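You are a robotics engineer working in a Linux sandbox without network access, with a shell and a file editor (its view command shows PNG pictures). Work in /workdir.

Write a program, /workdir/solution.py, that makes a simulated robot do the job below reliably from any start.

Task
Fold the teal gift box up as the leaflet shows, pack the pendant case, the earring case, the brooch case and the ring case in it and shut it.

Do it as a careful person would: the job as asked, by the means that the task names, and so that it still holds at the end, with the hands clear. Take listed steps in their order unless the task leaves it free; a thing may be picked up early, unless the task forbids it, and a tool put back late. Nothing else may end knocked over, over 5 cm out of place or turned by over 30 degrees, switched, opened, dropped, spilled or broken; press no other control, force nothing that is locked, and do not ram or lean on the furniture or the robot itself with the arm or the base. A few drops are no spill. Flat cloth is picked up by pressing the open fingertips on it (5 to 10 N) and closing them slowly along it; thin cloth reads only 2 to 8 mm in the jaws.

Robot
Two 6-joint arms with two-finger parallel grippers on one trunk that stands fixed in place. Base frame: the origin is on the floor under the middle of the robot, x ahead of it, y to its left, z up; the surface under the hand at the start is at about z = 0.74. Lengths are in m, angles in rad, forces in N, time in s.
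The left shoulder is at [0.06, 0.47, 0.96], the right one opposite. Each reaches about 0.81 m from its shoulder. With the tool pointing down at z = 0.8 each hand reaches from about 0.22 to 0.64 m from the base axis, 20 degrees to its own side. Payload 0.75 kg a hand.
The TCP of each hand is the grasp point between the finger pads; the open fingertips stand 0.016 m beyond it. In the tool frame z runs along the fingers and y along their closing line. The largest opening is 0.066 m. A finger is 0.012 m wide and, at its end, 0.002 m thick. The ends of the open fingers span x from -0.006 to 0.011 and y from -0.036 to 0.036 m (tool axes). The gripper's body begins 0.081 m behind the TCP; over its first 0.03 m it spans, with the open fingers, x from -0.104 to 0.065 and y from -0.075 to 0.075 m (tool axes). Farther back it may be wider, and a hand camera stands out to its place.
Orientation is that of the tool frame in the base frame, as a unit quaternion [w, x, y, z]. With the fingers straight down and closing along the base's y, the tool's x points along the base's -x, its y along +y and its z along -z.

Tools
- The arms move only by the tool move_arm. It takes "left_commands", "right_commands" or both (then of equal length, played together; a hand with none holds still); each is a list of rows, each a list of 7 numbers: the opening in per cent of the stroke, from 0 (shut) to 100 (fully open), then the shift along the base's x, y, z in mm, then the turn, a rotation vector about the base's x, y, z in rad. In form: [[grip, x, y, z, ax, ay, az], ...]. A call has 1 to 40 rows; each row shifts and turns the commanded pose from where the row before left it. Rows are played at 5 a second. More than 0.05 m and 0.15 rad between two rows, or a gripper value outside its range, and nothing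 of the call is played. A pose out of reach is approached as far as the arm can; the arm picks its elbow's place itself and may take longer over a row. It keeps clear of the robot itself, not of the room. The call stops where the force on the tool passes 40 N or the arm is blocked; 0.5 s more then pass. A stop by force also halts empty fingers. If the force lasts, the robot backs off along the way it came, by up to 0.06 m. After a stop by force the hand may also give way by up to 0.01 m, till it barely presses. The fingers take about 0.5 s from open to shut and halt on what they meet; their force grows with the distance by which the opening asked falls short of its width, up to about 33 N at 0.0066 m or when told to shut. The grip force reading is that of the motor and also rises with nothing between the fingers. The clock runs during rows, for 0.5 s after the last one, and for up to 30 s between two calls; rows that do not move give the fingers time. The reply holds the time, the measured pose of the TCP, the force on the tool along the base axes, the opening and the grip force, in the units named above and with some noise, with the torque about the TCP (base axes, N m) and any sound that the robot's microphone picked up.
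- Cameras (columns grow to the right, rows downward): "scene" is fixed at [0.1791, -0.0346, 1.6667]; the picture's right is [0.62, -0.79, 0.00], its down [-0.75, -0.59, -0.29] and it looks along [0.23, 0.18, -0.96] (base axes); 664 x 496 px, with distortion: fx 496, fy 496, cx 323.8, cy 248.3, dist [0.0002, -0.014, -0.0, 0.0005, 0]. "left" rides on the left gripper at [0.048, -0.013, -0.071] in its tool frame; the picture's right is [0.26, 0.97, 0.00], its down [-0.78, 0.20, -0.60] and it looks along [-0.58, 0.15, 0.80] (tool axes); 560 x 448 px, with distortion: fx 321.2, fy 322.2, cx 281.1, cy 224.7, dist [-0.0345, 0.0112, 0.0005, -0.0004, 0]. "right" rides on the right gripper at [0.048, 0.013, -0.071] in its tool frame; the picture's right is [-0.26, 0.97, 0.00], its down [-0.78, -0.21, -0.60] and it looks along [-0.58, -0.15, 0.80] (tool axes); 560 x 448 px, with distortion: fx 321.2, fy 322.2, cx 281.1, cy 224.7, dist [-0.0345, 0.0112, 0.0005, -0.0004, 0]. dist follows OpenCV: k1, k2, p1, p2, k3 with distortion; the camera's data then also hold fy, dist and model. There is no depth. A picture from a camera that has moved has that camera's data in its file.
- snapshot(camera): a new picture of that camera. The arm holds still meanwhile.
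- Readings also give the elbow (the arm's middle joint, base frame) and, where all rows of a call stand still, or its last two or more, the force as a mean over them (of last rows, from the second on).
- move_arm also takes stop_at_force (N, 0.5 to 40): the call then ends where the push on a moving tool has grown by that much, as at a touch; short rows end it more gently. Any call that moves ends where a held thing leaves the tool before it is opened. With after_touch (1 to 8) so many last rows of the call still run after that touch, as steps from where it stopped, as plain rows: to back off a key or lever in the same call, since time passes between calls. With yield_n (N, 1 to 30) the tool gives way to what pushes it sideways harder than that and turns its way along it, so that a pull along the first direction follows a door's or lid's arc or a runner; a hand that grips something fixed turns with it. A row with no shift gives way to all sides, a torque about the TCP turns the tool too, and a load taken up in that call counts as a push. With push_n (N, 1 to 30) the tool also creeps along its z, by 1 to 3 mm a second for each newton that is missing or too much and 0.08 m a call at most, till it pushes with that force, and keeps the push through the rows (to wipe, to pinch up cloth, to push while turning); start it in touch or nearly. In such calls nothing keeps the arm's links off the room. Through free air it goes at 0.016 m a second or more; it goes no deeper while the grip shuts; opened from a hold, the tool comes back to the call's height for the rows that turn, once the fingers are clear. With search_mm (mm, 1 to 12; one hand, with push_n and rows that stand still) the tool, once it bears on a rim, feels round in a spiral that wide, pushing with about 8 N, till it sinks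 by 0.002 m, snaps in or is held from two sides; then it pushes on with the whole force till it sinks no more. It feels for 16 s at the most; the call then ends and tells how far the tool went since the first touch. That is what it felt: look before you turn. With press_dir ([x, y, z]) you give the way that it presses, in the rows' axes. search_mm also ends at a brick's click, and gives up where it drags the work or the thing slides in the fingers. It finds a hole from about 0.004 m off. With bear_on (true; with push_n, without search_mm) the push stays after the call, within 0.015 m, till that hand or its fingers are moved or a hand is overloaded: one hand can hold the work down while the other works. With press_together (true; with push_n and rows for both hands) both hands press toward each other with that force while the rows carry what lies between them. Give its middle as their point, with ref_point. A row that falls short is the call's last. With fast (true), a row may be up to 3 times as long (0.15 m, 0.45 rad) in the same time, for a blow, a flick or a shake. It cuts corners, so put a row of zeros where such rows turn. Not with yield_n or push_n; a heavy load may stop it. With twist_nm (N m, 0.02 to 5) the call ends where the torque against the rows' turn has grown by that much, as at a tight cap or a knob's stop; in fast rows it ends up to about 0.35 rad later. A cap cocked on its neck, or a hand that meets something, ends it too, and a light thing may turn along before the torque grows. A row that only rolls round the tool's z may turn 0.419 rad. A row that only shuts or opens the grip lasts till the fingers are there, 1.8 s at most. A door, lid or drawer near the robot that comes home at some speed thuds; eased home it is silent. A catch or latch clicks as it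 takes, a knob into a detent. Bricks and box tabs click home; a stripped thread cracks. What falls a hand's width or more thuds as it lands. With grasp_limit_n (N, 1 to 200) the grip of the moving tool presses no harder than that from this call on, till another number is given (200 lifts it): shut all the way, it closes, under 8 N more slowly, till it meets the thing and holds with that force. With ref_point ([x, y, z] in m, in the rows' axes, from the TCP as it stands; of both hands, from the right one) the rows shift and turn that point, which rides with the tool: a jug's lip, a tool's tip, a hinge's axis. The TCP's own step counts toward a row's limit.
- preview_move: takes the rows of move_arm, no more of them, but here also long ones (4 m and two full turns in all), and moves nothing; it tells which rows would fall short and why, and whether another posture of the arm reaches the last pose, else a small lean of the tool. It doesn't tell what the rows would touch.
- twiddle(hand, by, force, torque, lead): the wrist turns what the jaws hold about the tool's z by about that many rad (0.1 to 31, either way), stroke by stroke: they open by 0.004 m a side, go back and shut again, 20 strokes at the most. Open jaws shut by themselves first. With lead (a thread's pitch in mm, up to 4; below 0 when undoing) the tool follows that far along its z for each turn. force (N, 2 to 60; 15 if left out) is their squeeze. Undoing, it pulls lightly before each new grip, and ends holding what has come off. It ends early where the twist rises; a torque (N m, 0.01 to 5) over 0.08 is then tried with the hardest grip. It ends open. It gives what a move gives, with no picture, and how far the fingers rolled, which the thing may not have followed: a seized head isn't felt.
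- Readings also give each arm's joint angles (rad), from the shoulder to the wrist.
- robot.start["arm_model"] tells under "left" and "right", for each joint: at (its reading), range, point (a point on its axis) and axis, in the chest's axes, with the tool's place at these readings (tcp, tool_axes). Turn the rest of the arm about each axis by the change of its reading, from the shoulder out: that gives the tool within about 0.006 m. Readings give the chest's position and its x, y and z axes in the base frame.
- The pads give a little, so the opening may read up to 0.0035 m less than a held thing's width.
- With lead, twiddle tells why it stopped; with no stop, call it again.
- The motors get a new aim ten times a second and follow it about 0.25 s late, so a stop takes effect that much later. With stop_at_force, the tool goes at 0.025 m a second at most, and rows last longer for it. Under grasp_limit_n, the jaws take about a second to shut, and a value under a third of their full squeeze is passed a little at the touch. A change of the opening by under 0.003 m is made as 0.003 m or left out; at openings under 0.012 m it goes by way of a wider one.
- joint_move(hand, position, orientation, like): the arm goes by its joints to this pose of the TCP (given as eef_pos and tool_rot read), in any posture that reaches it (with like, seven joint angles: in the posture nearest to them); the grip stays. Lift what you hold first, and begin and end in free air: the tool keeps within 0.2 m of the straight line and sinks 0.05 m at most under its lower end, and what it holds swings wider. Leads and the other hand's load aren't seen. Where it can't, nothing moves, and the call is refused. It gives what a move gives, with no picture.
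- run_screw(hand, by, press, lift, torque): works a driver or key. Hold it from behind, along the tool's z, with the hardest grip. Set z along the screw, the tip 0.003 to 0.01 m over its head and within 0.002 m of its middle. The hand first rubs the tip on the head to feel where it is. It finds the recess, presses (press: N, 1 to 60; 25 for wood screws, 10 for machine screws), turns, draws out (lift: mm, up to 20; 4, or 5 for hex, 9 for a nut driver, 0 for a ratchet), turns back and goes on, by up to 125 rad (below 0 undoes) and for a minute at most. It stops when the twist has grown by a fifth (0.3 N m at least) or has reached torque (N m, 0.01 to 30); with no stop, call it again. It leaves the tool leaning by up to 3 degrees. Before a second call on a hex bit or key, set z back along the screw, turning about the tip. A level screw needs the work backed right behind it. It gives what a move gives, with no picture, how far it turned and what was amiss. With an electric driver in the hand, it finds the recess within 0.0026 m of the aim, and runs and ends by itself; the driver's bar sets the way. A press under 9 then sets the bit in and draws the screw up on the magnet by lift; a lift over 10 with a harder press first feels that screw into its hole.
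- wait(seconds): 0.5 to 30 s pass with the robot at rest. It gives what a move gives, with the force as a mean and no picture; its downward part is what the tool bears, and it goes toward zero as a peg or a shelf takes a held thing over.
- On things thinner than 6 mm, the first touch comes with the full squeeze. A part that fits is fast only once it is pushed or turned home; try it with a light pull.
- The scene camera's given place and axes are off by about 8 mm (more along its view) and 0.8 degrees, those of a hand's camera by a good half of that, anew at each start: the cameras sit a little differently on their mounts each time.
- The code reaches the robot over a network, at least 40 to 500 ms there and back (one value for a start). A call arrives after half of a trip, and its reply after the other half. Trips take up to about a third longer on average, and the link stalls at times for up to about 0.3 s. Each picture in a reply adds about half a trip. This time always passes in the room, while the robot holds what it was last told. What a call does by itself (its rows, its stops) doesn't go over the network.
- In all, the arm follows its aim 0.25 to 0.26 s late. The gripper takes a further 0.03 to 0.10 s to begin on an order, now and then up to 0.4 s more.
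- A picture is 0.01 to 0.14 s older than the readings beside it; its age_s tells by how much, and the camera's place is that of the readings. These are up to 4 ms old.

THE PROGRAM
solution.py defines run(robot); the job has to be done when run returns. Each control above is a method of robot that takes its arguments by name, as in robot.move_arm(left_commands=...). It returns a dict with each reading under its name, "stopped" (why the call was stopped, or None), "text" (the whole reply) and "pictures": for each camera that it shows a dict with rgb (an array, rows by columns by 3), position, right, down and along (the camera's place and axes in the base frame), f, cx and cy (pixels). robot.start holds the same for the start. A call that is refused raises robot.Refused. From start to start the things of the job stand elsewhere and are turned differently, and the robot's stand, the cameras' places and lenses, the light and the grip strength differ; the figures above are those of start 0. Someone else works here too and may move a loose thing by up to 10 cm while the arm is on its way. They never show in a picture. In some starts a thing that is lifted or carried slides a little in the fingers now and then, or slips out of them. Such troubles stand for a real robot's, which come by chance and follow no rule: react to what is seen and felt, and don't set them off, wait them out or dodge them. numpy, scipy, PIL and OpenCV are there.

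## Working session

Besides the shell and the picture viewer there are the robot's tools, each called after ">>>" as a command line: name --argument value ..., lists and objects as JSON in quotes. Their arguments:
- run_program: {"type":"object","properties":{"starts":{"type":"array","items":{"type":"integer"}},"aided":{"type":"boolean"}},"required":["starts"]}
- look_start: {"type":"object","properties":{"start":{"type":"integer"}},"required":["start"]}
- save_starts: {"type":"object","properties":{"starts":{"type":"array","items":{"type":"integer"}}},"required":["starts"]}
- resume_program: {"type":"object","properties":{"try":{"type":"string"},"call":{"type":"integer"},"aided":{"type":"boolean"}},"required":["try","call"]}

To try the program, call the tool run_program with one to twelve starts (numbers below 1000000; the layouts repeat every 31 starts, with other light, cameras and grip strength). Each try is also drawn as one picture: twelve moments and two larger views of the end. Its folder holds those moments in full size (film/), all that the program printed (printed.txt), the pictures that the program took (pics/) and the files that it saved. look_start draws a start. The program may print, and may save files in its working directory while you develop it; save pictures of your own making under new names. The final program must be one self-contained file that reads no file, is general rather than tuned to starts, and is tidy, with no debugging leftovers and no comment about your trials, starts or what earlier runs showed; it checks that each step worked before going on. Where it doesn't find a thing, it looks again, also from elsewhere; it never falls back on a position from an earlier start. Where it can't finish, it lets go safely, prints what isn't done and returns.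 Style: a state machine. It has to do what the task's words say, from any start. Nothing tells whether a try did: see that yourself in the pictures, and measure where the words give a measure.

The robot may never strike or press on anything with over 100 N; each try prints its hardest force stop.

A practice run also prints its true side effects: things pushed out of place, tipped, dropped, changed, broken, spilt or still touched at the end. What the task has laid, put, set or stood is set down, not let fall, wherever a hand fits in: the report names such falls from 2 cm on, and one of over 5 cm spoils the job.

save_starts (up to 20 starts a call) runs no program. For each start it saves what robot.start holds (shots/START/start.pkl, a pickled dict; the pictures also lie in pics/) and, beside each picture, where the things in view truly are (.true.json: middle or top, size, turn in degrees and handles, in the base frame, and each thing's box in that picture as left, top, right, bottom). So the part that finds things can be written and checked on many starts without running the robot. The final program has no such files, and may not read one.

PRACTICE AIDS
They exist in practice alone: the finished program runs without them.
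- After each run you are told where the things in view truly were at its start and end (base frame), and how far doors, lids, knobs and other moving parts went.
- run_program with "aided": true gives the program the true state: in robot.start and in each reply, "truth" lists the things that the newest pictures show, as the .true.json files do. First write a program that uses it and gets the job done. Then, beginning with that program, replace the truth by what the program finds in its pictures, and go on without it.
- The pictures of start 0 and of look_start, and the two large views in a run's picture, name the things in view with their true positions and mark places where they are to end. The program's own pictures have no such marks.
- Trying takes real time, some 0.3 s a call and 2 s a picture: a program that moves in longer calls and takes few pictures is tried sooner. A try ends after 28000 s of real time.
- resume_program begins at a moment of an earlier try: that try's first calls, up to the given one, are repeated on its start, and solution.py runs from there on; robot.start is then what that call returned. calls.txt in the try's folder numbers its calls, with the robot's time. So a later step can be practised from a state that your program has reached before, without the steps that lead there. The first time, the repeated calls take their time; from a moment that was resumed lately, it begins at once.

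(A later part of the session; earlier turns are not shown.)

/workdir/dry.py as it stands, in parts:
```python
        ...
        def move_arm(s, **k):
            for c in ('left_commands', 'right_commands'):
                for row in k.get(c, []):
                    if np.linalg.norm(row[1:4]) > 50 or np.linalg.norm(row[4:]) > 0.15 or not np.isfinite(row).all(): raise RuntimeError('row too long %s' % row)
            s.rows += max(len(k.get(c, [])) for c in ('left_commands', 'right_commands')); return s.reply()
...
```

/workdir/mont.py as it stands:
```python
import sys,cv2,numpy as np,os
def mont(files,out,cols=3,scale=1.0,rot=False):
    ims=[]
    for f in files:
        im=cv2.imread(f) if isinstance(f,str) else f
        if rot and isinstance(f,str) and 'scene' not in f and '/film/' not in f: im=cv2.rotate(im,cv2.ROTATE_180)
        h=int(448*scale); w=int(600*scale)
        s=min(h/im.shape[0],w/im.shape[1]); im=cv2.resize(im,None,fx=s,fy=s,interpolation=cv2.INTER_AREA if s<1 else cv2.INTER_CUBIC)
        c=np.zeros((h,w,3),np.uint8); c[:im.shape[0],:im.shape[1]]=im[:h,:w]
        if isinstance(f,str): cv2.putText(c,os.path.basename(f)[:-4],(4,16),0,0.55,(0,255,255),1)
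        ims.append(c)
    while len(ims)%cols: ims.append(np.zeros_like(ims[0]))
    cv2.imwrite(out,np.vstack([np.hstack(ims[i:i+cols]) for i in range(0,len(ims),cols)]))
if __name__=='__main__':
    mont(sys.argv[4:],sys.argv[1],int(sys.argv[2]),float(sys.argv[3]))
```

>>> resume_program --try "060_start14" --call 251 --aided true

```text
start 14: the program ran to its end; ended at 858 s after 109 calls; force stops 0; side effects: none; picture: runs/062_start14/film.png
truly, at the start (base frame, m): teal gift box middle [0.374, 0.113, 0.741], turned -55.0 degrees; pendant case middle [0.412, -0.235, 0.752], turned 6.0 degrees; teal gift box inside top [0.376, 0.114, 0.743], turned -55.0 degrees; earring case middle [0.494, -0.232, 0.752], turned -4.0 degrees; brooch case middle [0.409, -0.155, 0.752], turned -1.0 degrees; ring case middle [0.491, -0.152, 0.752], turned 10.0 degrees; order tray middle [0.451, -0.193, 0.744], turned 2.0 degrees; polishing cloth middle [0.458, -0.447, 0.756], its own corners [[0.374, -0.413, 0.741], [0.354, -0.495, 0.742], [0.524, -0.445, 0.741], [0.495, -0.322, 0.741]], 32% lying open; teal gift box front wall middle [0.303, 0.063, 0.741], turned to -0.0 degrees (shut 90.0, open 0.0); teal gift box wall top middle [0.284, 0.05, 0.741], turned to -0.0 degrees (shut 90.0, open 0.0); teal gift box inner wall middle [0.265, 0.037, 0.741], turned to 0.0 degrees (shut 90.0, open 0.0); teal gift box left front ear middle [0.241, 0.15, 0.741], turned to -0.0 degrees (shut 90.0, open 0.0); teal gift box left side middle [0.313, 0.2, 0.741], turned to 0.0 degrees (shut 90.0, open 0.0); teal gift box right front ear middle [0.363, -0.025, 0.741], turned to -0.0 degrees (shut 90.0, open 0.0); teal gift box right side middle [0.435, 0.026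, 0.741], turned to 0.0 degrees (shut 90.0, open 0.0); teal gift box back wall middle [0.445, 0.163, 0.741], turned to -0.0 degrees (shut 90.0, open 0.0)
truly, at the end (base frame, m): teal gift box middle [0.387, 0.089, 0.741], turned -48.0 degrees; pendant case middle [0.412, -0.235, 0.752], turned 6.0 degrees; teal gift box inside top [0.388, 0.09, 0.743], turned -48.0 degrees; earring case middle [0.494, -0.232, 0.752], turned -4.0 degrees; brooch case middle [0.409, -0.155, 0.752], turned -1.0 degrees; ring case middle [0.491, -0.152, 0.752], turned 10.0 degrees; polishing cloth middle [0.458, -0.447, 0.756], its own corners [[0.374, -0.413, 0.741], [0.354, -0.495, 0.742], [0.524, -0.445, 0.741], [0.495, -0.322, 0.741]], 32% lying open; folded work t-shirt middle [0.422, 0.541, 0.769], turned -89.0 degrees; folded work t-shirt middle [0.428, 0.533, 0.749], turned -91.0 degrees; teal gift box left lid wing middle [0.449, 0.275, 0.742], turned to 0.5 degrees (shut 90.0, open 0.0); teal gift box left back ear middle [0.392, 0.18, 0.762], turned to 86.4 degrees (shut 90.0, open 0.0); order tray middle [0.451, -0.193, 0.744], turned 2.0 degrees; teal gift box left side middle [0.329, 0.154, 0.762], turned to 88.7 degrees (shut 90.0, open 0.0); teal gift box lid middle [0.512, 0.201, 0.742], turned to -0.0 degrees (shut 90.0, open 0.0); teal gift box lid flap middle [0.57, 0.253, 0.742], turned to 0.0 degrees (shut 90.0, open 0.0); teal gift box back wall middle [0.451, 0.147, 0.742], turned to 0.0 degrees (shut 90.0, open 0.0)
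truly, parts that move: teal gift box front wall turns from 90 (shut) to 0 (open) degrees: -0 at the start, -0.2 to 90.7 on the way, 89.3 at the end; teal gift box wall top turns from 90 (shut) to 0 (open) degrees: -0 at the start, -0 to 80.4 on the way, 80.4 at the end; teal gift box inner wall turns from 90 (shut) to 0 (open) degrees: 0 at the start, -1.1 to 124.1 on the way, 98.5 at the end; teal gift box left front ear turns from 90 (shut) to 0 (open) degrees: -0 at the start, -6.9 to 148.9 on the way, 89.5 at the end; teal gift box left side turns from 90 (shut) to 0 (open) degrees: 0 at the start, 0 to 92.4 on the way, 88.7 at the end; teal gift box right front ear turns from 90 (shut) to 0 (open) degrees: -0 at the start, -0 to 91.2 on the way, 89.5 at the end; teal gift box right side turns from 90 (shut) to 0 (open) degrees: 0 at the start, 0 to 88.4 on the way, 88.4 at the end; teal gift box back wall turns from 90 (shut) to 0 (open) degrees: -0 at the start, -0.4 to 0.4 on the way, 0 at the end
Not done: folding the box, packing the pendant case, packing the earring case, packing the brooch case, packing the ring case, shutting the lid (it did not work to fold the inner wall down).
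```

```bash
cd /workdir && cut -c1-200 runs/062_start14/log.txt | sed -e 's/stopped in row/row/; s/; the commanded.*//' | head -70
```

```text
251 == choose t=634
251 PLAN 3s fold the inner wall down right -0.07 [-0.015, 0.559, 0.0, -1.0] [([-1, 58, 17], [0.698, 2.094, 4.712]), ([-80, -52, 58], [0.873, 2.618, 4.712])] 13 [395.7  78.8 -47.1]
253  look s ok 290/333 0.98 B 351 184 y-177.1   | T 354 186 742 y-177 t0 fr 34 top 13 in 37 Ls 83 Rs 80 LF 86 RF 84 
253 PLAN 3s fold the inner wall down right -0.07 [-0.015, 0.559, 0.0, -1.0] [([-1, 58, 17], [0.698, 2.094, 4.712]), ([-80, -52, 58], [0.873, 2.618, 4.712])] 13 [395.6  78.7 -47.1]
255  look l ok 80/82 0.99 B 351 182 y-177.1   | T 354 186 742 y-177 t0 fr 34 top 13 in 37 Ls 83 Rs 80 LF 86 RF 84 
256   f [35, 16, 36] l [-84  -2  21] miss [ 2.  -1.9 -1. ] F [-2  2  1] w 29.7 | T 354 186 742 y-177 t0 fr 34 top 13 in 37 Ls 83 Rs 80? LF 86 RF 84
257   grip 15 l [-84  -3  19] miss [ 2.9 -2.7 -2.8] F [1 0 5] w 2.2 | T 349 185 741 y-177 t0 fr 34 top 13 in 37 Ls 90 Rs 80? LF 86 RF 84
259   grip 200 l [15 37 22] miss [-1.3 -2.2 -1.1] F [ 3 -4  2] w 30.2 | T 399 83 742 y-48 t0 fr 34 top 13 in 37 Ls 83 Rs 80? LF 86 RF 84
262  look l ok 175/200 0.99 B 395 79 y-47.5   | T 399 83 742 y-48 t0 fr 34 top 13 in 37 Ls 83 Rs 80 LF 86 RF 84 
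262 == choose t=662
262 PLAN 1s fold the inner wall down right 0.17 [-0.015, 0.559, 0.0, -1.0] [([-1, 58, 17], [0.698, 2.094, 4.712]), ([-80, -52, 58], [0.873, 2.618, 4.712])]  
264  look l ok 103/104 0.99 B 397 80 y-47.6   | T 399 83 742 y-48 t0 fr 34 top 13? in 37? Ls 83 Rs 80 LF 86 RF 84 
267   f [34, 16, 36] l [ 2 50  4] miss [1.  3.5 0. ] F [-1  0 15] w 0.0 | T 399 83 741 y-48 t0 fr 34 top 13? in 37? Ls 83 Rs 80 LF 86 RF 84
270  look r FAIL 54/91 0.95 B 397 80 y-47.6   | T 399 83 741 y-48 t0 fr 34 top 13 in 37 Ls 83 Rs 80 LF 86? RF 84 
271  look s ok 71/85 0.97 B 396 79 y-47.8   | T 399 83 741 y-48 t0 fr 34 top 13 in 37 Ls 83 Rs 80 LF 86? RF 84 
272   h [88, 55, 122] r [ 15 -54  28] miss [ 0.1  9.7 15.6] F [-3  7  8] w 24.9 | T 399 83 741 y-48 t0 fr 89 top 26 in 109 Ls 82 Rs 82 LF 89 RF 89
274   grip  r [ 15 -56  28] miss [ 0.2  8.  15.6] F [ 1 -1 10] w 19.3 | T 400 83 741 y-48 t0 fr 91 top 28 in 116 Ls 84 Rs 84 LF 91 RF 91
275   f [34, 15, 37] r [  17 -153   64] miss [ 2.   2.5 -0.3] F [-2  4 -3] w 48.2 | T 400 83 741 y-48 t0 fr 39 top 10 in 49 Ls 83 Rs 81 LF 91? RF 84
278  look r ok 317/329 0.95 B 397 82 y-47.9 fr 39 in 43 ['fr 42(25) in 36(13)'] | T 399 83 741 y-48 t0 fr 39 top 10? in 49 Ls 83 Rs 81 LF 86 RF 84 OFF [('in', 43, '49')]
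278 == choose t=700
278 PLAN 1s fold the inner wall down right 0.17 [-0.015, 0.559, 0.0, -1.0] [([-1, 58, 17], [0.698, 2.094, 4.712]), ([-80, -52, 58], [0.873, 2.618, 4.712])]  
281  look l ok 105/106 0.99 B 398 80 y-47.8   | T 399 83 741 y-48 t0 fr 39 top 10? in 49? Ls 83 Rs 81 LF 86 RF 84 
284   f [39, 16, 43] l [ 3 50  4] miss [2.2 2.9 0.1] F [-3 -1 15] w 0.0 | T 399 83 741 y-48 t0 fr 39 top 10? in 49? Ls 83 Rs 81 LF 86 RF 84
287  look r ok 59/64 0.96 B 396 82 y-47.9   | T 399 83 741 y-48 t0 fr 39 top 10 in 49 Ls 83 Rs 81 LF 86? RF 84 OFF [('top', 19, '10'), ('in', 40, '49')]
288   h [88, 55, 122] r [ 17 -57  21] miss [1.6 6.3 8.9] F [-2  9  2] w 21.0 | T 399 83 741 y-48 t0 fr 90 top 32 in 118 Ls 84 Rs 84 LF 90 RF 90
290   grip  r [ 16 -61  21] miss [1.2 2.1 8.8] F [-1  3  6] w 11.2 | T 399 83 741 y-48 t0 fr 91 top 46 in 124 Ls 86 Rs 86 LF 90 RF 90
297   f [88, 55, 122] l [-72 -61  46] miss [-1.   0.4 -1.9] F [-1  0 21] w 0.0 | T 401 87 745 y-48 t2 fr 91 top 59 in 120 Ls 87 Rs 87 LF 90 RF 90
299   grip 8 r [ 14 -60  22] miss [-1.2  3.5 10.6] F [-2  1 -2] w 8.7 | T 401 86 743 y-48 t1 fr 91 top 60 in 119 Ls 87 Rs 87 LF 90 RF 90
301   grip 4 r [ 13 -60  22] miss [-1.5  3.5 10.5] F [ 0  1 -2] w 9.0 | T 401 87 743 y-48 t1 fr 90 top 63 in 116 Ls 88 Rs 88 LF 90 RF 90
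303   grip 1 r [ 13 -60  22] miss [-2.   3.3 10.5] F [ 0  1 -2] w 9.2 | T 401 87 743 y-49 t1 fr 90 top 69 in 111 Ls 88 Rs 88 LF 90 RF 90
305   grip 200 r [ 13 -60  22] miss [-2.2  3.1 10.3] F [-2  5 -1] w 8.4 | T 400 87 743 y-48 t1 fr 90 top 73 in 108 Ls 88 Rs 88 LF 90 RF 90
312   f [88, 55, 122] l [-71 -59  45] miss [ 0.3 -0.3 -2.6] F [-4  1 21] w 0.0 | T 407 87 751 y-48 t5 fr 90 top 69 in 111 Ls 88 Rs 88 LF 90 RF 90
314   grip 8 r [ 17 -56  29] miss [ 1.9  7.3 16.9] F [ 2 -1 -2] w 8.7 | T 407 87 750 y-48 t5 fr 90 top 70 in 110 Ls 88 Rs 88 LF 90 RF 90
316   grip 4 r [ 17 -57  27] miss [ 2.   6.9 15.5] F [-1  6 -2] w 9.0 | T 406 86 748 y-48 t4 fr 90 top 72 in 108 Ls 88 Rs 88 LF 90 RF 90
318   grip 1 r [ 17 -57  27] miss [ 2.   6.6 14.9] F [ 2 -1 -3] w 9.2 | T 406 86 747 y-48 t4 fr 90 top 74 in 106 Ls 88 Rs 88 LF 90 RF 90
320   grip 200 r [ 17 -57  26] miss [ 1.8  6.3 14.4] F [ 1  0 -1] w 8.4 | T 406 86 747 y-48 t3 fr 90 top 76 in 104 Ls 88 Rs 88 LF 90 RF 90
327   f [88, 55, 122] l [-72 -64  45] miss [-0.7  0.7 -3.4] F [-3  3 19] w 0.0 | T 402 88 749 y-46 t4 fr 90 top 75 in 105 Ls 88 Rs 88 LF 90 RF 90
330   grip 8 r [ 15 -58  27] miss [ 0.5  5.2 15.2] F [ 4 -8 -2] w 9.0 | T 402 88 749 y-46 t4 fr 90 top 76 in 104 Ls 88 Rs 88 LF 90 RF 90
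332   grip 4 r [ 15 -59  27] miss [ 0.3  4.9 15.2] F [ 4 -8 -3] w 9.2 | T 401 88 748 y-46 t4 fr 90 top 78 in 102 Ls 88 Rs 88 LF 90 RF 90
   ! 334 move_arm  ['heard: click, click']
334   grip 1 r [ 15 -58  26] miss [ 0.3  5.4 14.1] F [ 2 -4 -3] w 9.8 | T 401 89 747 y-45 t3 fr 90 top 80 in 100 Ls 88 Rs 88 LF 90 RF 90
336   grip 200 r [ 14 -59  26] miss [-0.7  5.  13.8] F [ 1 -3  0] w 29.7 | T 401 89 745 y-45 t2 fr 89 top 80 in 98 Ls 88 Rs 88 LF 90 RF 90
341  look r ok 81/120 0.99 B 371 89 y-37.4 fr 55 in 99 ['fr 51(14) in 69(2)'] | T 368 87 742 y-37 t0 fr 89 top 80 in 98 Ls 88 Rs 88 LF 90 RF 90 OFF [('fr', 55, '89')]
341 == choose t=813
341 PLAN 3s fold the inner wall down right 0.15 [-0.015, 0.559, 0.0, -1.0] [([-1, 58, 17], [0.698, 2.094, 4.712]), ([-80, -52, 58], [0.873, 2.618, 4.712])] 1 [386.1  88.8 -47.4]
343  look s ok 279/350 0.95 B 370 88 y-37.4   | T 368 87 742 y-37 t0 fr 89? top 80? in 98? Ls 88 Rs 88? LF 90? RF 90? 
343 PLAN 3s fold the inner wall down right 0.15 [-0.015, 0.559, 0.0, -1.0] [([-1, 58, 17], [0.698, 2.094, 4.712]), ([-80, -52, 58], [0.873, 2.618, 4.712])] 1 [384.5  88.3 -47.4]
345  look l ok 72/74 0.99 B 366 84 y-37.2   | T 368 87 742 y-37 t0 fr 89 top 80 in 98 Ls 88 Rs 88 LF 90? RF 90? OFF [('fr', 57, '89')]
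346   f [57, 81, 99] l [-89   1  21] miss [-2.1  1.1 -0.6] F [1 0 2] w 30.0 | T 368 87 742 y-37 t0 fr 89 top 80 in 98 Ls 88 Rs 88 LF 90? RF 90?
347   grip 15 l [-88   1  20] miss [-1.7  1.  -1.2] F [2 1 8] w 2.2 | T 367 87 741 y-37 t0 fr 89 top 80 in 98 Ls 89 Rs 88 LF 90? RF 90?
349   grip 200 l [-71  31  23] miss [1.6 1.1 0.9] F [-6  1  1] w 30.2 | T 387 89 741 y-48 t0 fr 89 top 80 in 98 Ls 89 Rs 88 LF 90? RF 90?
352  look l FAIL 119/212 0.93 B 385 88 y-47.4   | T 387 89 741 y-48 t0 fr 89 top 80 in 98 Ls 89 Rs 88 LF 90? RF 90? OFF [('fr', 57, '89')]
355  look r ok 204/250 0.98 B 384 88 y-48.2   | T 387 89 741 y-48 t0 fr 89 top 80 in 98 Ls 89 Rs 88 LF 90? RF 90? OFF [('fr', 57, '89')]
355 == choose t=849
355 PLAN 1s fold the inner wall down right 0.17 [-0.015, 0.559, 0.0, -1.0] [([-1, 58, 17], [0.698, 2.094, 4.712]), ([-80, -52, 58], [0.873, 2.618, 4.712])]  
355 GIVE UP it did not work to fold the inner wall down
358   grip 200 r [  13 -157   77] miss [-0.1  0.1  0.1] F [ 1 -1  1] w 65.5 | T 387 89 741 y-48 t0 fr 89 top 80 in 98 Ls 89 Rs 88 LF 90? RF 90?
END 360 {'fold the inner wall down': 3} ['it did not work to fold the inner wall down'] Ls 89 Rs 88? LF 90? RF 90? LB 86 RB 83? fr 89? top 80? in 98? bk 0 lid -0 Lw 0 Rw 0? flap 0
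```

```bash
cd /workdir && cat > tr.py <<'E'
# tr.py run from to: per call, hands and true box
import pickle,sys,glob,numpy as np
np.set_printoptions(precision=0,suppress=True,linewidth=200)
C=pickle.load(open(sorted(glob.glob('/workdir/runs/%s*'%sys.argv[1]))[0 if len(sys.argv)<5 else int(sys.argv[4])]+'/calls.pkl','rb'))
for n,name,kw,r in C:
    if int(sys.argv[2])<=n<=int(sys.argv[3]) and 'clock' in r:
        T=r.get('truth') or []; T=T['things'] if isinstance(T,dict) else T
        b=[(np.array(t['centre'])*1000,t['yaw'],t['tilt']) for t in T if t['name']=='teal gift box']
        print(n,name[:5],''.join(k[0]+str(len(v)) for k,v in kw.items() if 'comm' in k),*['%s %s F%s w%.0f'%(s[0],np.array(r[s+'_eef_pos'])*1000,np.array(r[s+'_ft_force']),r[s+'_gripper_width']*1000) for s in ('left','right')],*(b[0] if b else ''),r.get('heard') or '')
E
python3 tr.py 062 288 340 | sed -n '1,24p;44,60p'
```

```text
288 move_ r37l37 l [437. 122. 748.] F[-0.  2. 18.] w0 r [367.  38. 775.] F[5. 7. 2.] w21 [399.  83. 741.] -48.0 0 
289 move_ r1 l [437. 122. 748.] F[ 0.  0. 19.] w0 r [366.  37. 775.] F[5. 5. 4.] w17 [399.  83. 741.] -48.0 0 
290 move_ r1 l [437. 122. 748.] F[ 1.  0. 18.] w0 r [364.  35. 775.] F[2. 3. 6.] w11 [399.  83. 741.] -48.0 0 
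291 move_ l11 l [432. 123. 794.] F[ 5. -3. -3.] w0 r [363.  36. 775.] F[-3. -6. -1.] w8 [400.  87. 744.] -48.0 2 
292 move_ l17 l [292. 107. 829.] F[-3.  2.  2.] w0 r [363.  38. 777.] F[-2. -4. -2.] w8 [401.  88. 746.] -48.0 2 
293 move_ l2 l [292. 105. 800.] F[-3.  3.  3.] w0 r [363.  38. 777.] F[ 1.  1. -1.] w8 [401.  88. 746.] -48.0 2 
294 move_ l1 l [293. 103. 800.] F[-3.  2.  2.] w0 r [363.  38. 777.] F[ 1.  0. -0.] w8 [401.  88. 746.] -48.0 2 
295 move_ l1 l [295. 104. 801.] F[ 1. -1. -4.] w0 r [364.  38. 777.] F[ 1. -1. -0.] w8 [401.  88. 746.] -48.0 2 
296 move_ l1 l [291. 108. 797.] F[ 2. -3. -4.] w0 r [364.  38. 777.] F[-1. -1. -1.] w8 [401.  88. 746.] -48.0 2 
297 move_ l12 l [291. 105. 792.] F[-1.  1. 21.] w0 r [364.  38. 777.] F[-1. -2. -3.] w8 [401.  87. 745.] -48.0 2 
298 move_ l3 l [291. 105. 791.] F[-0. -1. 26.] w0 r [364.  38. 777.] F[-0. -3. -4.] w8 [401.  87. 745.] -48.0 2 
299 move_ r1 l [290. 105. 791.] F[ 2. -4. 21.] w0 r [364.  38. 777.] F[-0.  2. -2.] w9 [401.  86. 743.] -48.0 1 
300 wait  l [290. 105. 791.] F[ 0. -3. 24.] w0 r [364.  38. 777.] F[-0.  1. -2.] w9 [401.  87. 743.] -48.0 1 
301 move_ r1 l [290. 105. 790.] F[ 2. -4. 20.] w0 r [363.  38. 777.] F[ 1.  1. -2.] w9 [401.  87. 743.] -48.0 1 
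302 wait  l [290. 106. 790.] F[ 2. -3. 20.] w0 r [363.  38. 777.] F[ 1.  1. -2.] w9 [401.  87. 743.] -48.0 1 
303 move_ r1 l [290. 106. 790.] F[ 2. -3. 21.] w0 r [363.  38. 777.] F[ 1.  1. -2.] w9 [401.  87. 743.] -49.0 1 
304 wait  l [290. 106. 790.] F[-0. -2. 22.] w0 r [363.  38. 777.] F[ 0.  0. -2.] w9 [400.  87. 743.] -49.0 1 
305 move_ r1 l [290. 106. 790.] F[-1. -1. 23.] w0 r [363.  38. 777.] F[ 3.  4. -1.] w8 [400.  87. 743.] -48.0 1 
306 move_ l15 l [290. 112. 829.] F[  3.  -6. -14.] w0 r [355.  50. 792.] F[-3.  1. 10.] w8 [390. 104. 766.] -48.0 15 
307 move_ l2 l [293. 109. 830.] F[ 1. -3.  1.] w0 r [359.  48. 793.] F[-2.  1.  2.] w8 [394. 102. 767.] -48.0 15 
308 move_ l2 l [296. 106. 805.] F[-4.  4.  7.] w0 r [368.  40. 785.] F[ 2. -1. -3.] w8 [405.  91. 755.] -48.0 4 
309 move_ l1 l [295. 107. 800.] F[ 1. -2.  5.] w0 r [368.  40. 785.] F[ 1.  1. -3.] w8 [406.  89. 753.] -49.0 2 
310 move_ l1 l [295. 108. 799.] F[-1.  1. -4.] w0 r [367.  40. 785.] F[ 1.  0. -1.] w8 [406.  89. 753.] -49.0 2 
311 move_ l1 l [294. 107. 799.] F[-1.  3. -4.] w0 r [367.  40. 785.] F[-0. -1.  0.] w8 [405.  90. 753.] -48.0 2 
331 wait  l [289. 103. 790.] F[-1.  4. 28.] w0 r [366.  38. 782.] F[-4. -9. -2.] w9 [402.  88. 749.] -46.0 4 
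332 move_ r1 l [289. 103. 790.] F[ 0.  3. 25.] w0 r [366.  38. 782.] F[-3. -8. -3.] w9 [401.  88. 748.] -46.0 4 
333 wait  l [289. 103. 790.] F[ 0.  3. 25.] w0 r [366.  38. 782.] F[-3. -8. -3.] w10 [401.  88. 748.] -46.0 4 
334 move_ r1 l [289. 103. 790.] F[ 1.  3. 25.] w0 r [366.  38. 781.] F[-2. -5. -3.] w10 [401.  89. 747.] -45.0 3 click, click
335 wait  l [289. 103. 790.] F[-1.  3. 26.] w0 r [366.  38. 780.] F[-2. -5. -3.] w10 [401.  89. 747.] -45.0 3 
336 move_ r1 l [289. 102. 790.] F[ 2. -2. 19.] w0 r [365.  38. 780.] F[-2. -3.  0.] w30 [401.  89. 745.] -45.0 2 
337 move_ r3 l [289. 103. 789.] F[ 3. -3. 20.] w0 r [360.  32. 812.] F[-1. -2. -4.] w30 [400.  89. 744.] -45.0 1 
338 move_ l17 l [288. 103. 844.] F[ 2. -1. -3.] w0 r [360.  33. 815.] F[ 0. -1. -3.] w30 [368.  87. 742.] -37.0 0 
339 move_ l14 l [323. 426. 910.] F[ 1. -1. -4.] w0 r [361.  34. 817.] F[ 1.  2. -3.] w30 [368.  87. 742.] -37.0 0 
340 move_ r22 l [323. 428. 912.] F[ 1.  0. -2.] w0 r [285.  -8. 843.] F[ 3.  7. -2.] w66 [368.  87. 742.] -37.0 0 
```

```bash
cd /workdir && cat > solution.py <<'E'
import numpy as np, cv2
def run(robot):
    for c in ('left','right'):
        r=robot.snapshot(camera=c); cv2.imwrite('a_%s.png'%c, r['pictures'][c]['rgb'][...,::-1])
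    for i in range(5):
        r=robot.move_arm(left_commands=[[0,0,0,9,0,0,0]])
        T=r['truth']; T=T['things'] if isinstance(T,dict) else T
        print(r['left_eef_pos'],r['left_ft_force'],r['left_gripper_width'],[(t['centre'],t['tilt']) for t in T if t['name']=='teal gift box'])
    r=robot.snapshot(camera='left'); cv2.imwrite('b_left.png', r['pictures']['left']['rgb'][...,::-1])
E
```

```text
(no output)
```

>>> resume_program --try "062_start14" --call 305 --aided true

```text
start 14: the program ran to its end; ended at 759 s after 8 calls; force stops 0; side effects: set box front is still touched; set box roll is still touched; set box inner is still touched; picture: runs/063_start14/film.png
truly, at the start (base frame, m): teal gift box middle [0.374, 0.113, 0.741], turned -55.0 degrees; pendant case middle [0.412, -0.235, 0.752], turned 6.0 degrees; teal gift box inside top [0.376, 0.114, 0.743], turned -55.0 degrees; earring case middle [0.494, -0.232, 0.752], turned -4.0 degrees; brooch case middle [0.409, -0.155, 0.752], turned -1.0 degrees; ring case middle [0.491, -0.152, 0.752], turned 10.0 degrees; order tray middle [0.451, -0.193, 0.744], turned 2.0 degrees; polishing cloth middle [0.458, -0.447, 0.756], its own corners [[0.374, -0.413, 0.741], [0.354, -0.495, 0.742], [0.524, -0.445, 0.741], [0.495, -0.322, 0.741]], 32% lying open; teal gift box front wall middle [0.303, 0.063, 0.741], turned to -0.0 degrees (shut 90.0, open 0.0); teal gift box wall top middle [0.284, 0.05, 0.741], turned to -0.0 degrees (shut 90.0, open 0.0); teal gift box inner wall middle [0.265, 0.037, 0.741], turned to 0.0 degrees (shut 90.0, open 0.0); teal gift box left front ear middle [0.241, 0.15, 0.741], turned to -0.0 degrees (shut 90.0, open 0.0); teal gift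 box left side middle [0.313, 0.2, 0.741], turned to 0.0 degrees (shut 90.0, open 0.0); teal gift box right front ear middle [0.363, -0.025, 0.741], turned to -0.0 degrees (shut 90.0, open 0.0); teal gift box right side middle [0.435, 0.026, 0.741], turned to 0.0 degrees (shut 90.0, open 0.0); teal gift box back wall middle [0.445, 0.163, 0.741], turned to -0.0 degrees (shut 90.0, open 0.0)
truly, at the end (base frame, m): teal gift box middle [0.387, 0.1, 0.749], turned -49.0 degrees; pendant case middle [0.412, -0.235, 0.752], turned 6.0 degrees; teal gift box inside top [0.388, 0.101, 0.75], turned -49.0 degrees; earring case middle [0.494, -0.232, 0.752], turned -4.0 degrees; brooch case middle [0.409, -0.155, 0.752], turned -1.0 degrees; ring case middle [0.491, -0.152, 0.752], turned 10.0 degrees; teal gift box wall top middle [0.339, 0.058, 0.79], turned to 71.2 degrees (shut 90.0, open 0.0); teal gift box inner wall middle [0.342, 0.06, 0.771], turned to 109.0 degrees (shut 90.0, open 0.0); teal gift box front wall middle [0.337, 0.056, 0.769], turned to 89.9 degrees (shut 90.0, open 0.0); teal gift box left front ear middle [0.299, 0.105, 0.77], turned to 89.5 degrees (shut 90.0, open 0.0); teal gift box left side middle [0.33, 0.165, 0.77], turned to 88.0 degrees (shut 90.0, open 0.0); teal gift box right side middle [0.444, 0.034, 0.768], turned to 88.0 degrees (shut 90.0, open 0.0); teal gift box left back ear middle [0.394, 0.19, 0.77], turned to 86.5 degrees (shut 90.0, open 0.0); teal gift box right back ear middle [0.479, 0.094, 0.769], turned to 83.4 degrees (shut 90.0, open 0.0); teal gift box back wall middle [0.453, 0.156, 0.749], turned to -0.2 degrees (shut 90.0, open 0.0); teal gift box lid middle [0.514, 0.21, 0.749], turned to -0.1 degrees (shut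 90.0, open 0.0)
truly, parts that move: teal gift box front wall turns from 90 (shut) to 0 (open) degrees: -0 at the start, -0 to 90.7 on the way, 89.9 at the end; teal gift box wall top turns from 90 (shut) to 0 (open) degrees: -0 at the start, -0 to 73 on the way, 71.2 at the end; teal gift box inner wall turns from 90 (shut) to 0 (open) degrees: 0 at the start, 0 to 124.1 on the way, 109 at the end; teal gift box left front ear turns from 90 (shut) to 0 (open) degrees: -0 at the start, -0 to 91.2 on the way, 89.5 at the end; teal gift box left side turns from 90 (shut) to 0 (open) degrees: 0 at the start, 0 to 89.5 on the way, 88 at the end; teal gift box right front ear turns from 90 (shut) to 0 (open) degrees: -0 at the start, -0 to 91.2 on the way, 89.5 at the end; teal gift box right side turns from 90 (shut) to 0 (open) degrees: 0 at the start, 0 to 88.1 on the way, 88 at the end; teal gift box back wall turns from 90 (shut) to 0 (open) degrees: -0 at the start, -0.4 to 0.4 on the way, -0.2 at the end
[0.2892, 0.1071, 0.7899] [2.4, -8.5, 14.0] 0.0 [([0.399, 0.088, 0.743], 1)]
[0.2866, 0.1102, 0.7904] [4.6, -9.1, 4.9] 0.0 [([0.396, 0.091, 0.743], 1)]
[0.2833, 0.1139, 0.7908] [5.7, -11.6, -3.0] 0.0 [([0.392, 0.094, 0.743], 1)]
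[0.28, 0.1168, 0.7923] [5.9, -12.8, -10.2] 0.0 [([0.388, 0.097, 0.744], 0)]
[0.2798, 0.1182, 0.7983] [6.9, -11.9, -11.6] 0.0 [([0.387, 0.1, 0.749], 1)]
```

```bash
cd /workdir && python3 mont.py /tmp/m.png 3 0.9 runs/063_start14/a_left.png runs/063_start14/a_right.png runs/063_start14/b_left.png
```

```text
(no output)
```

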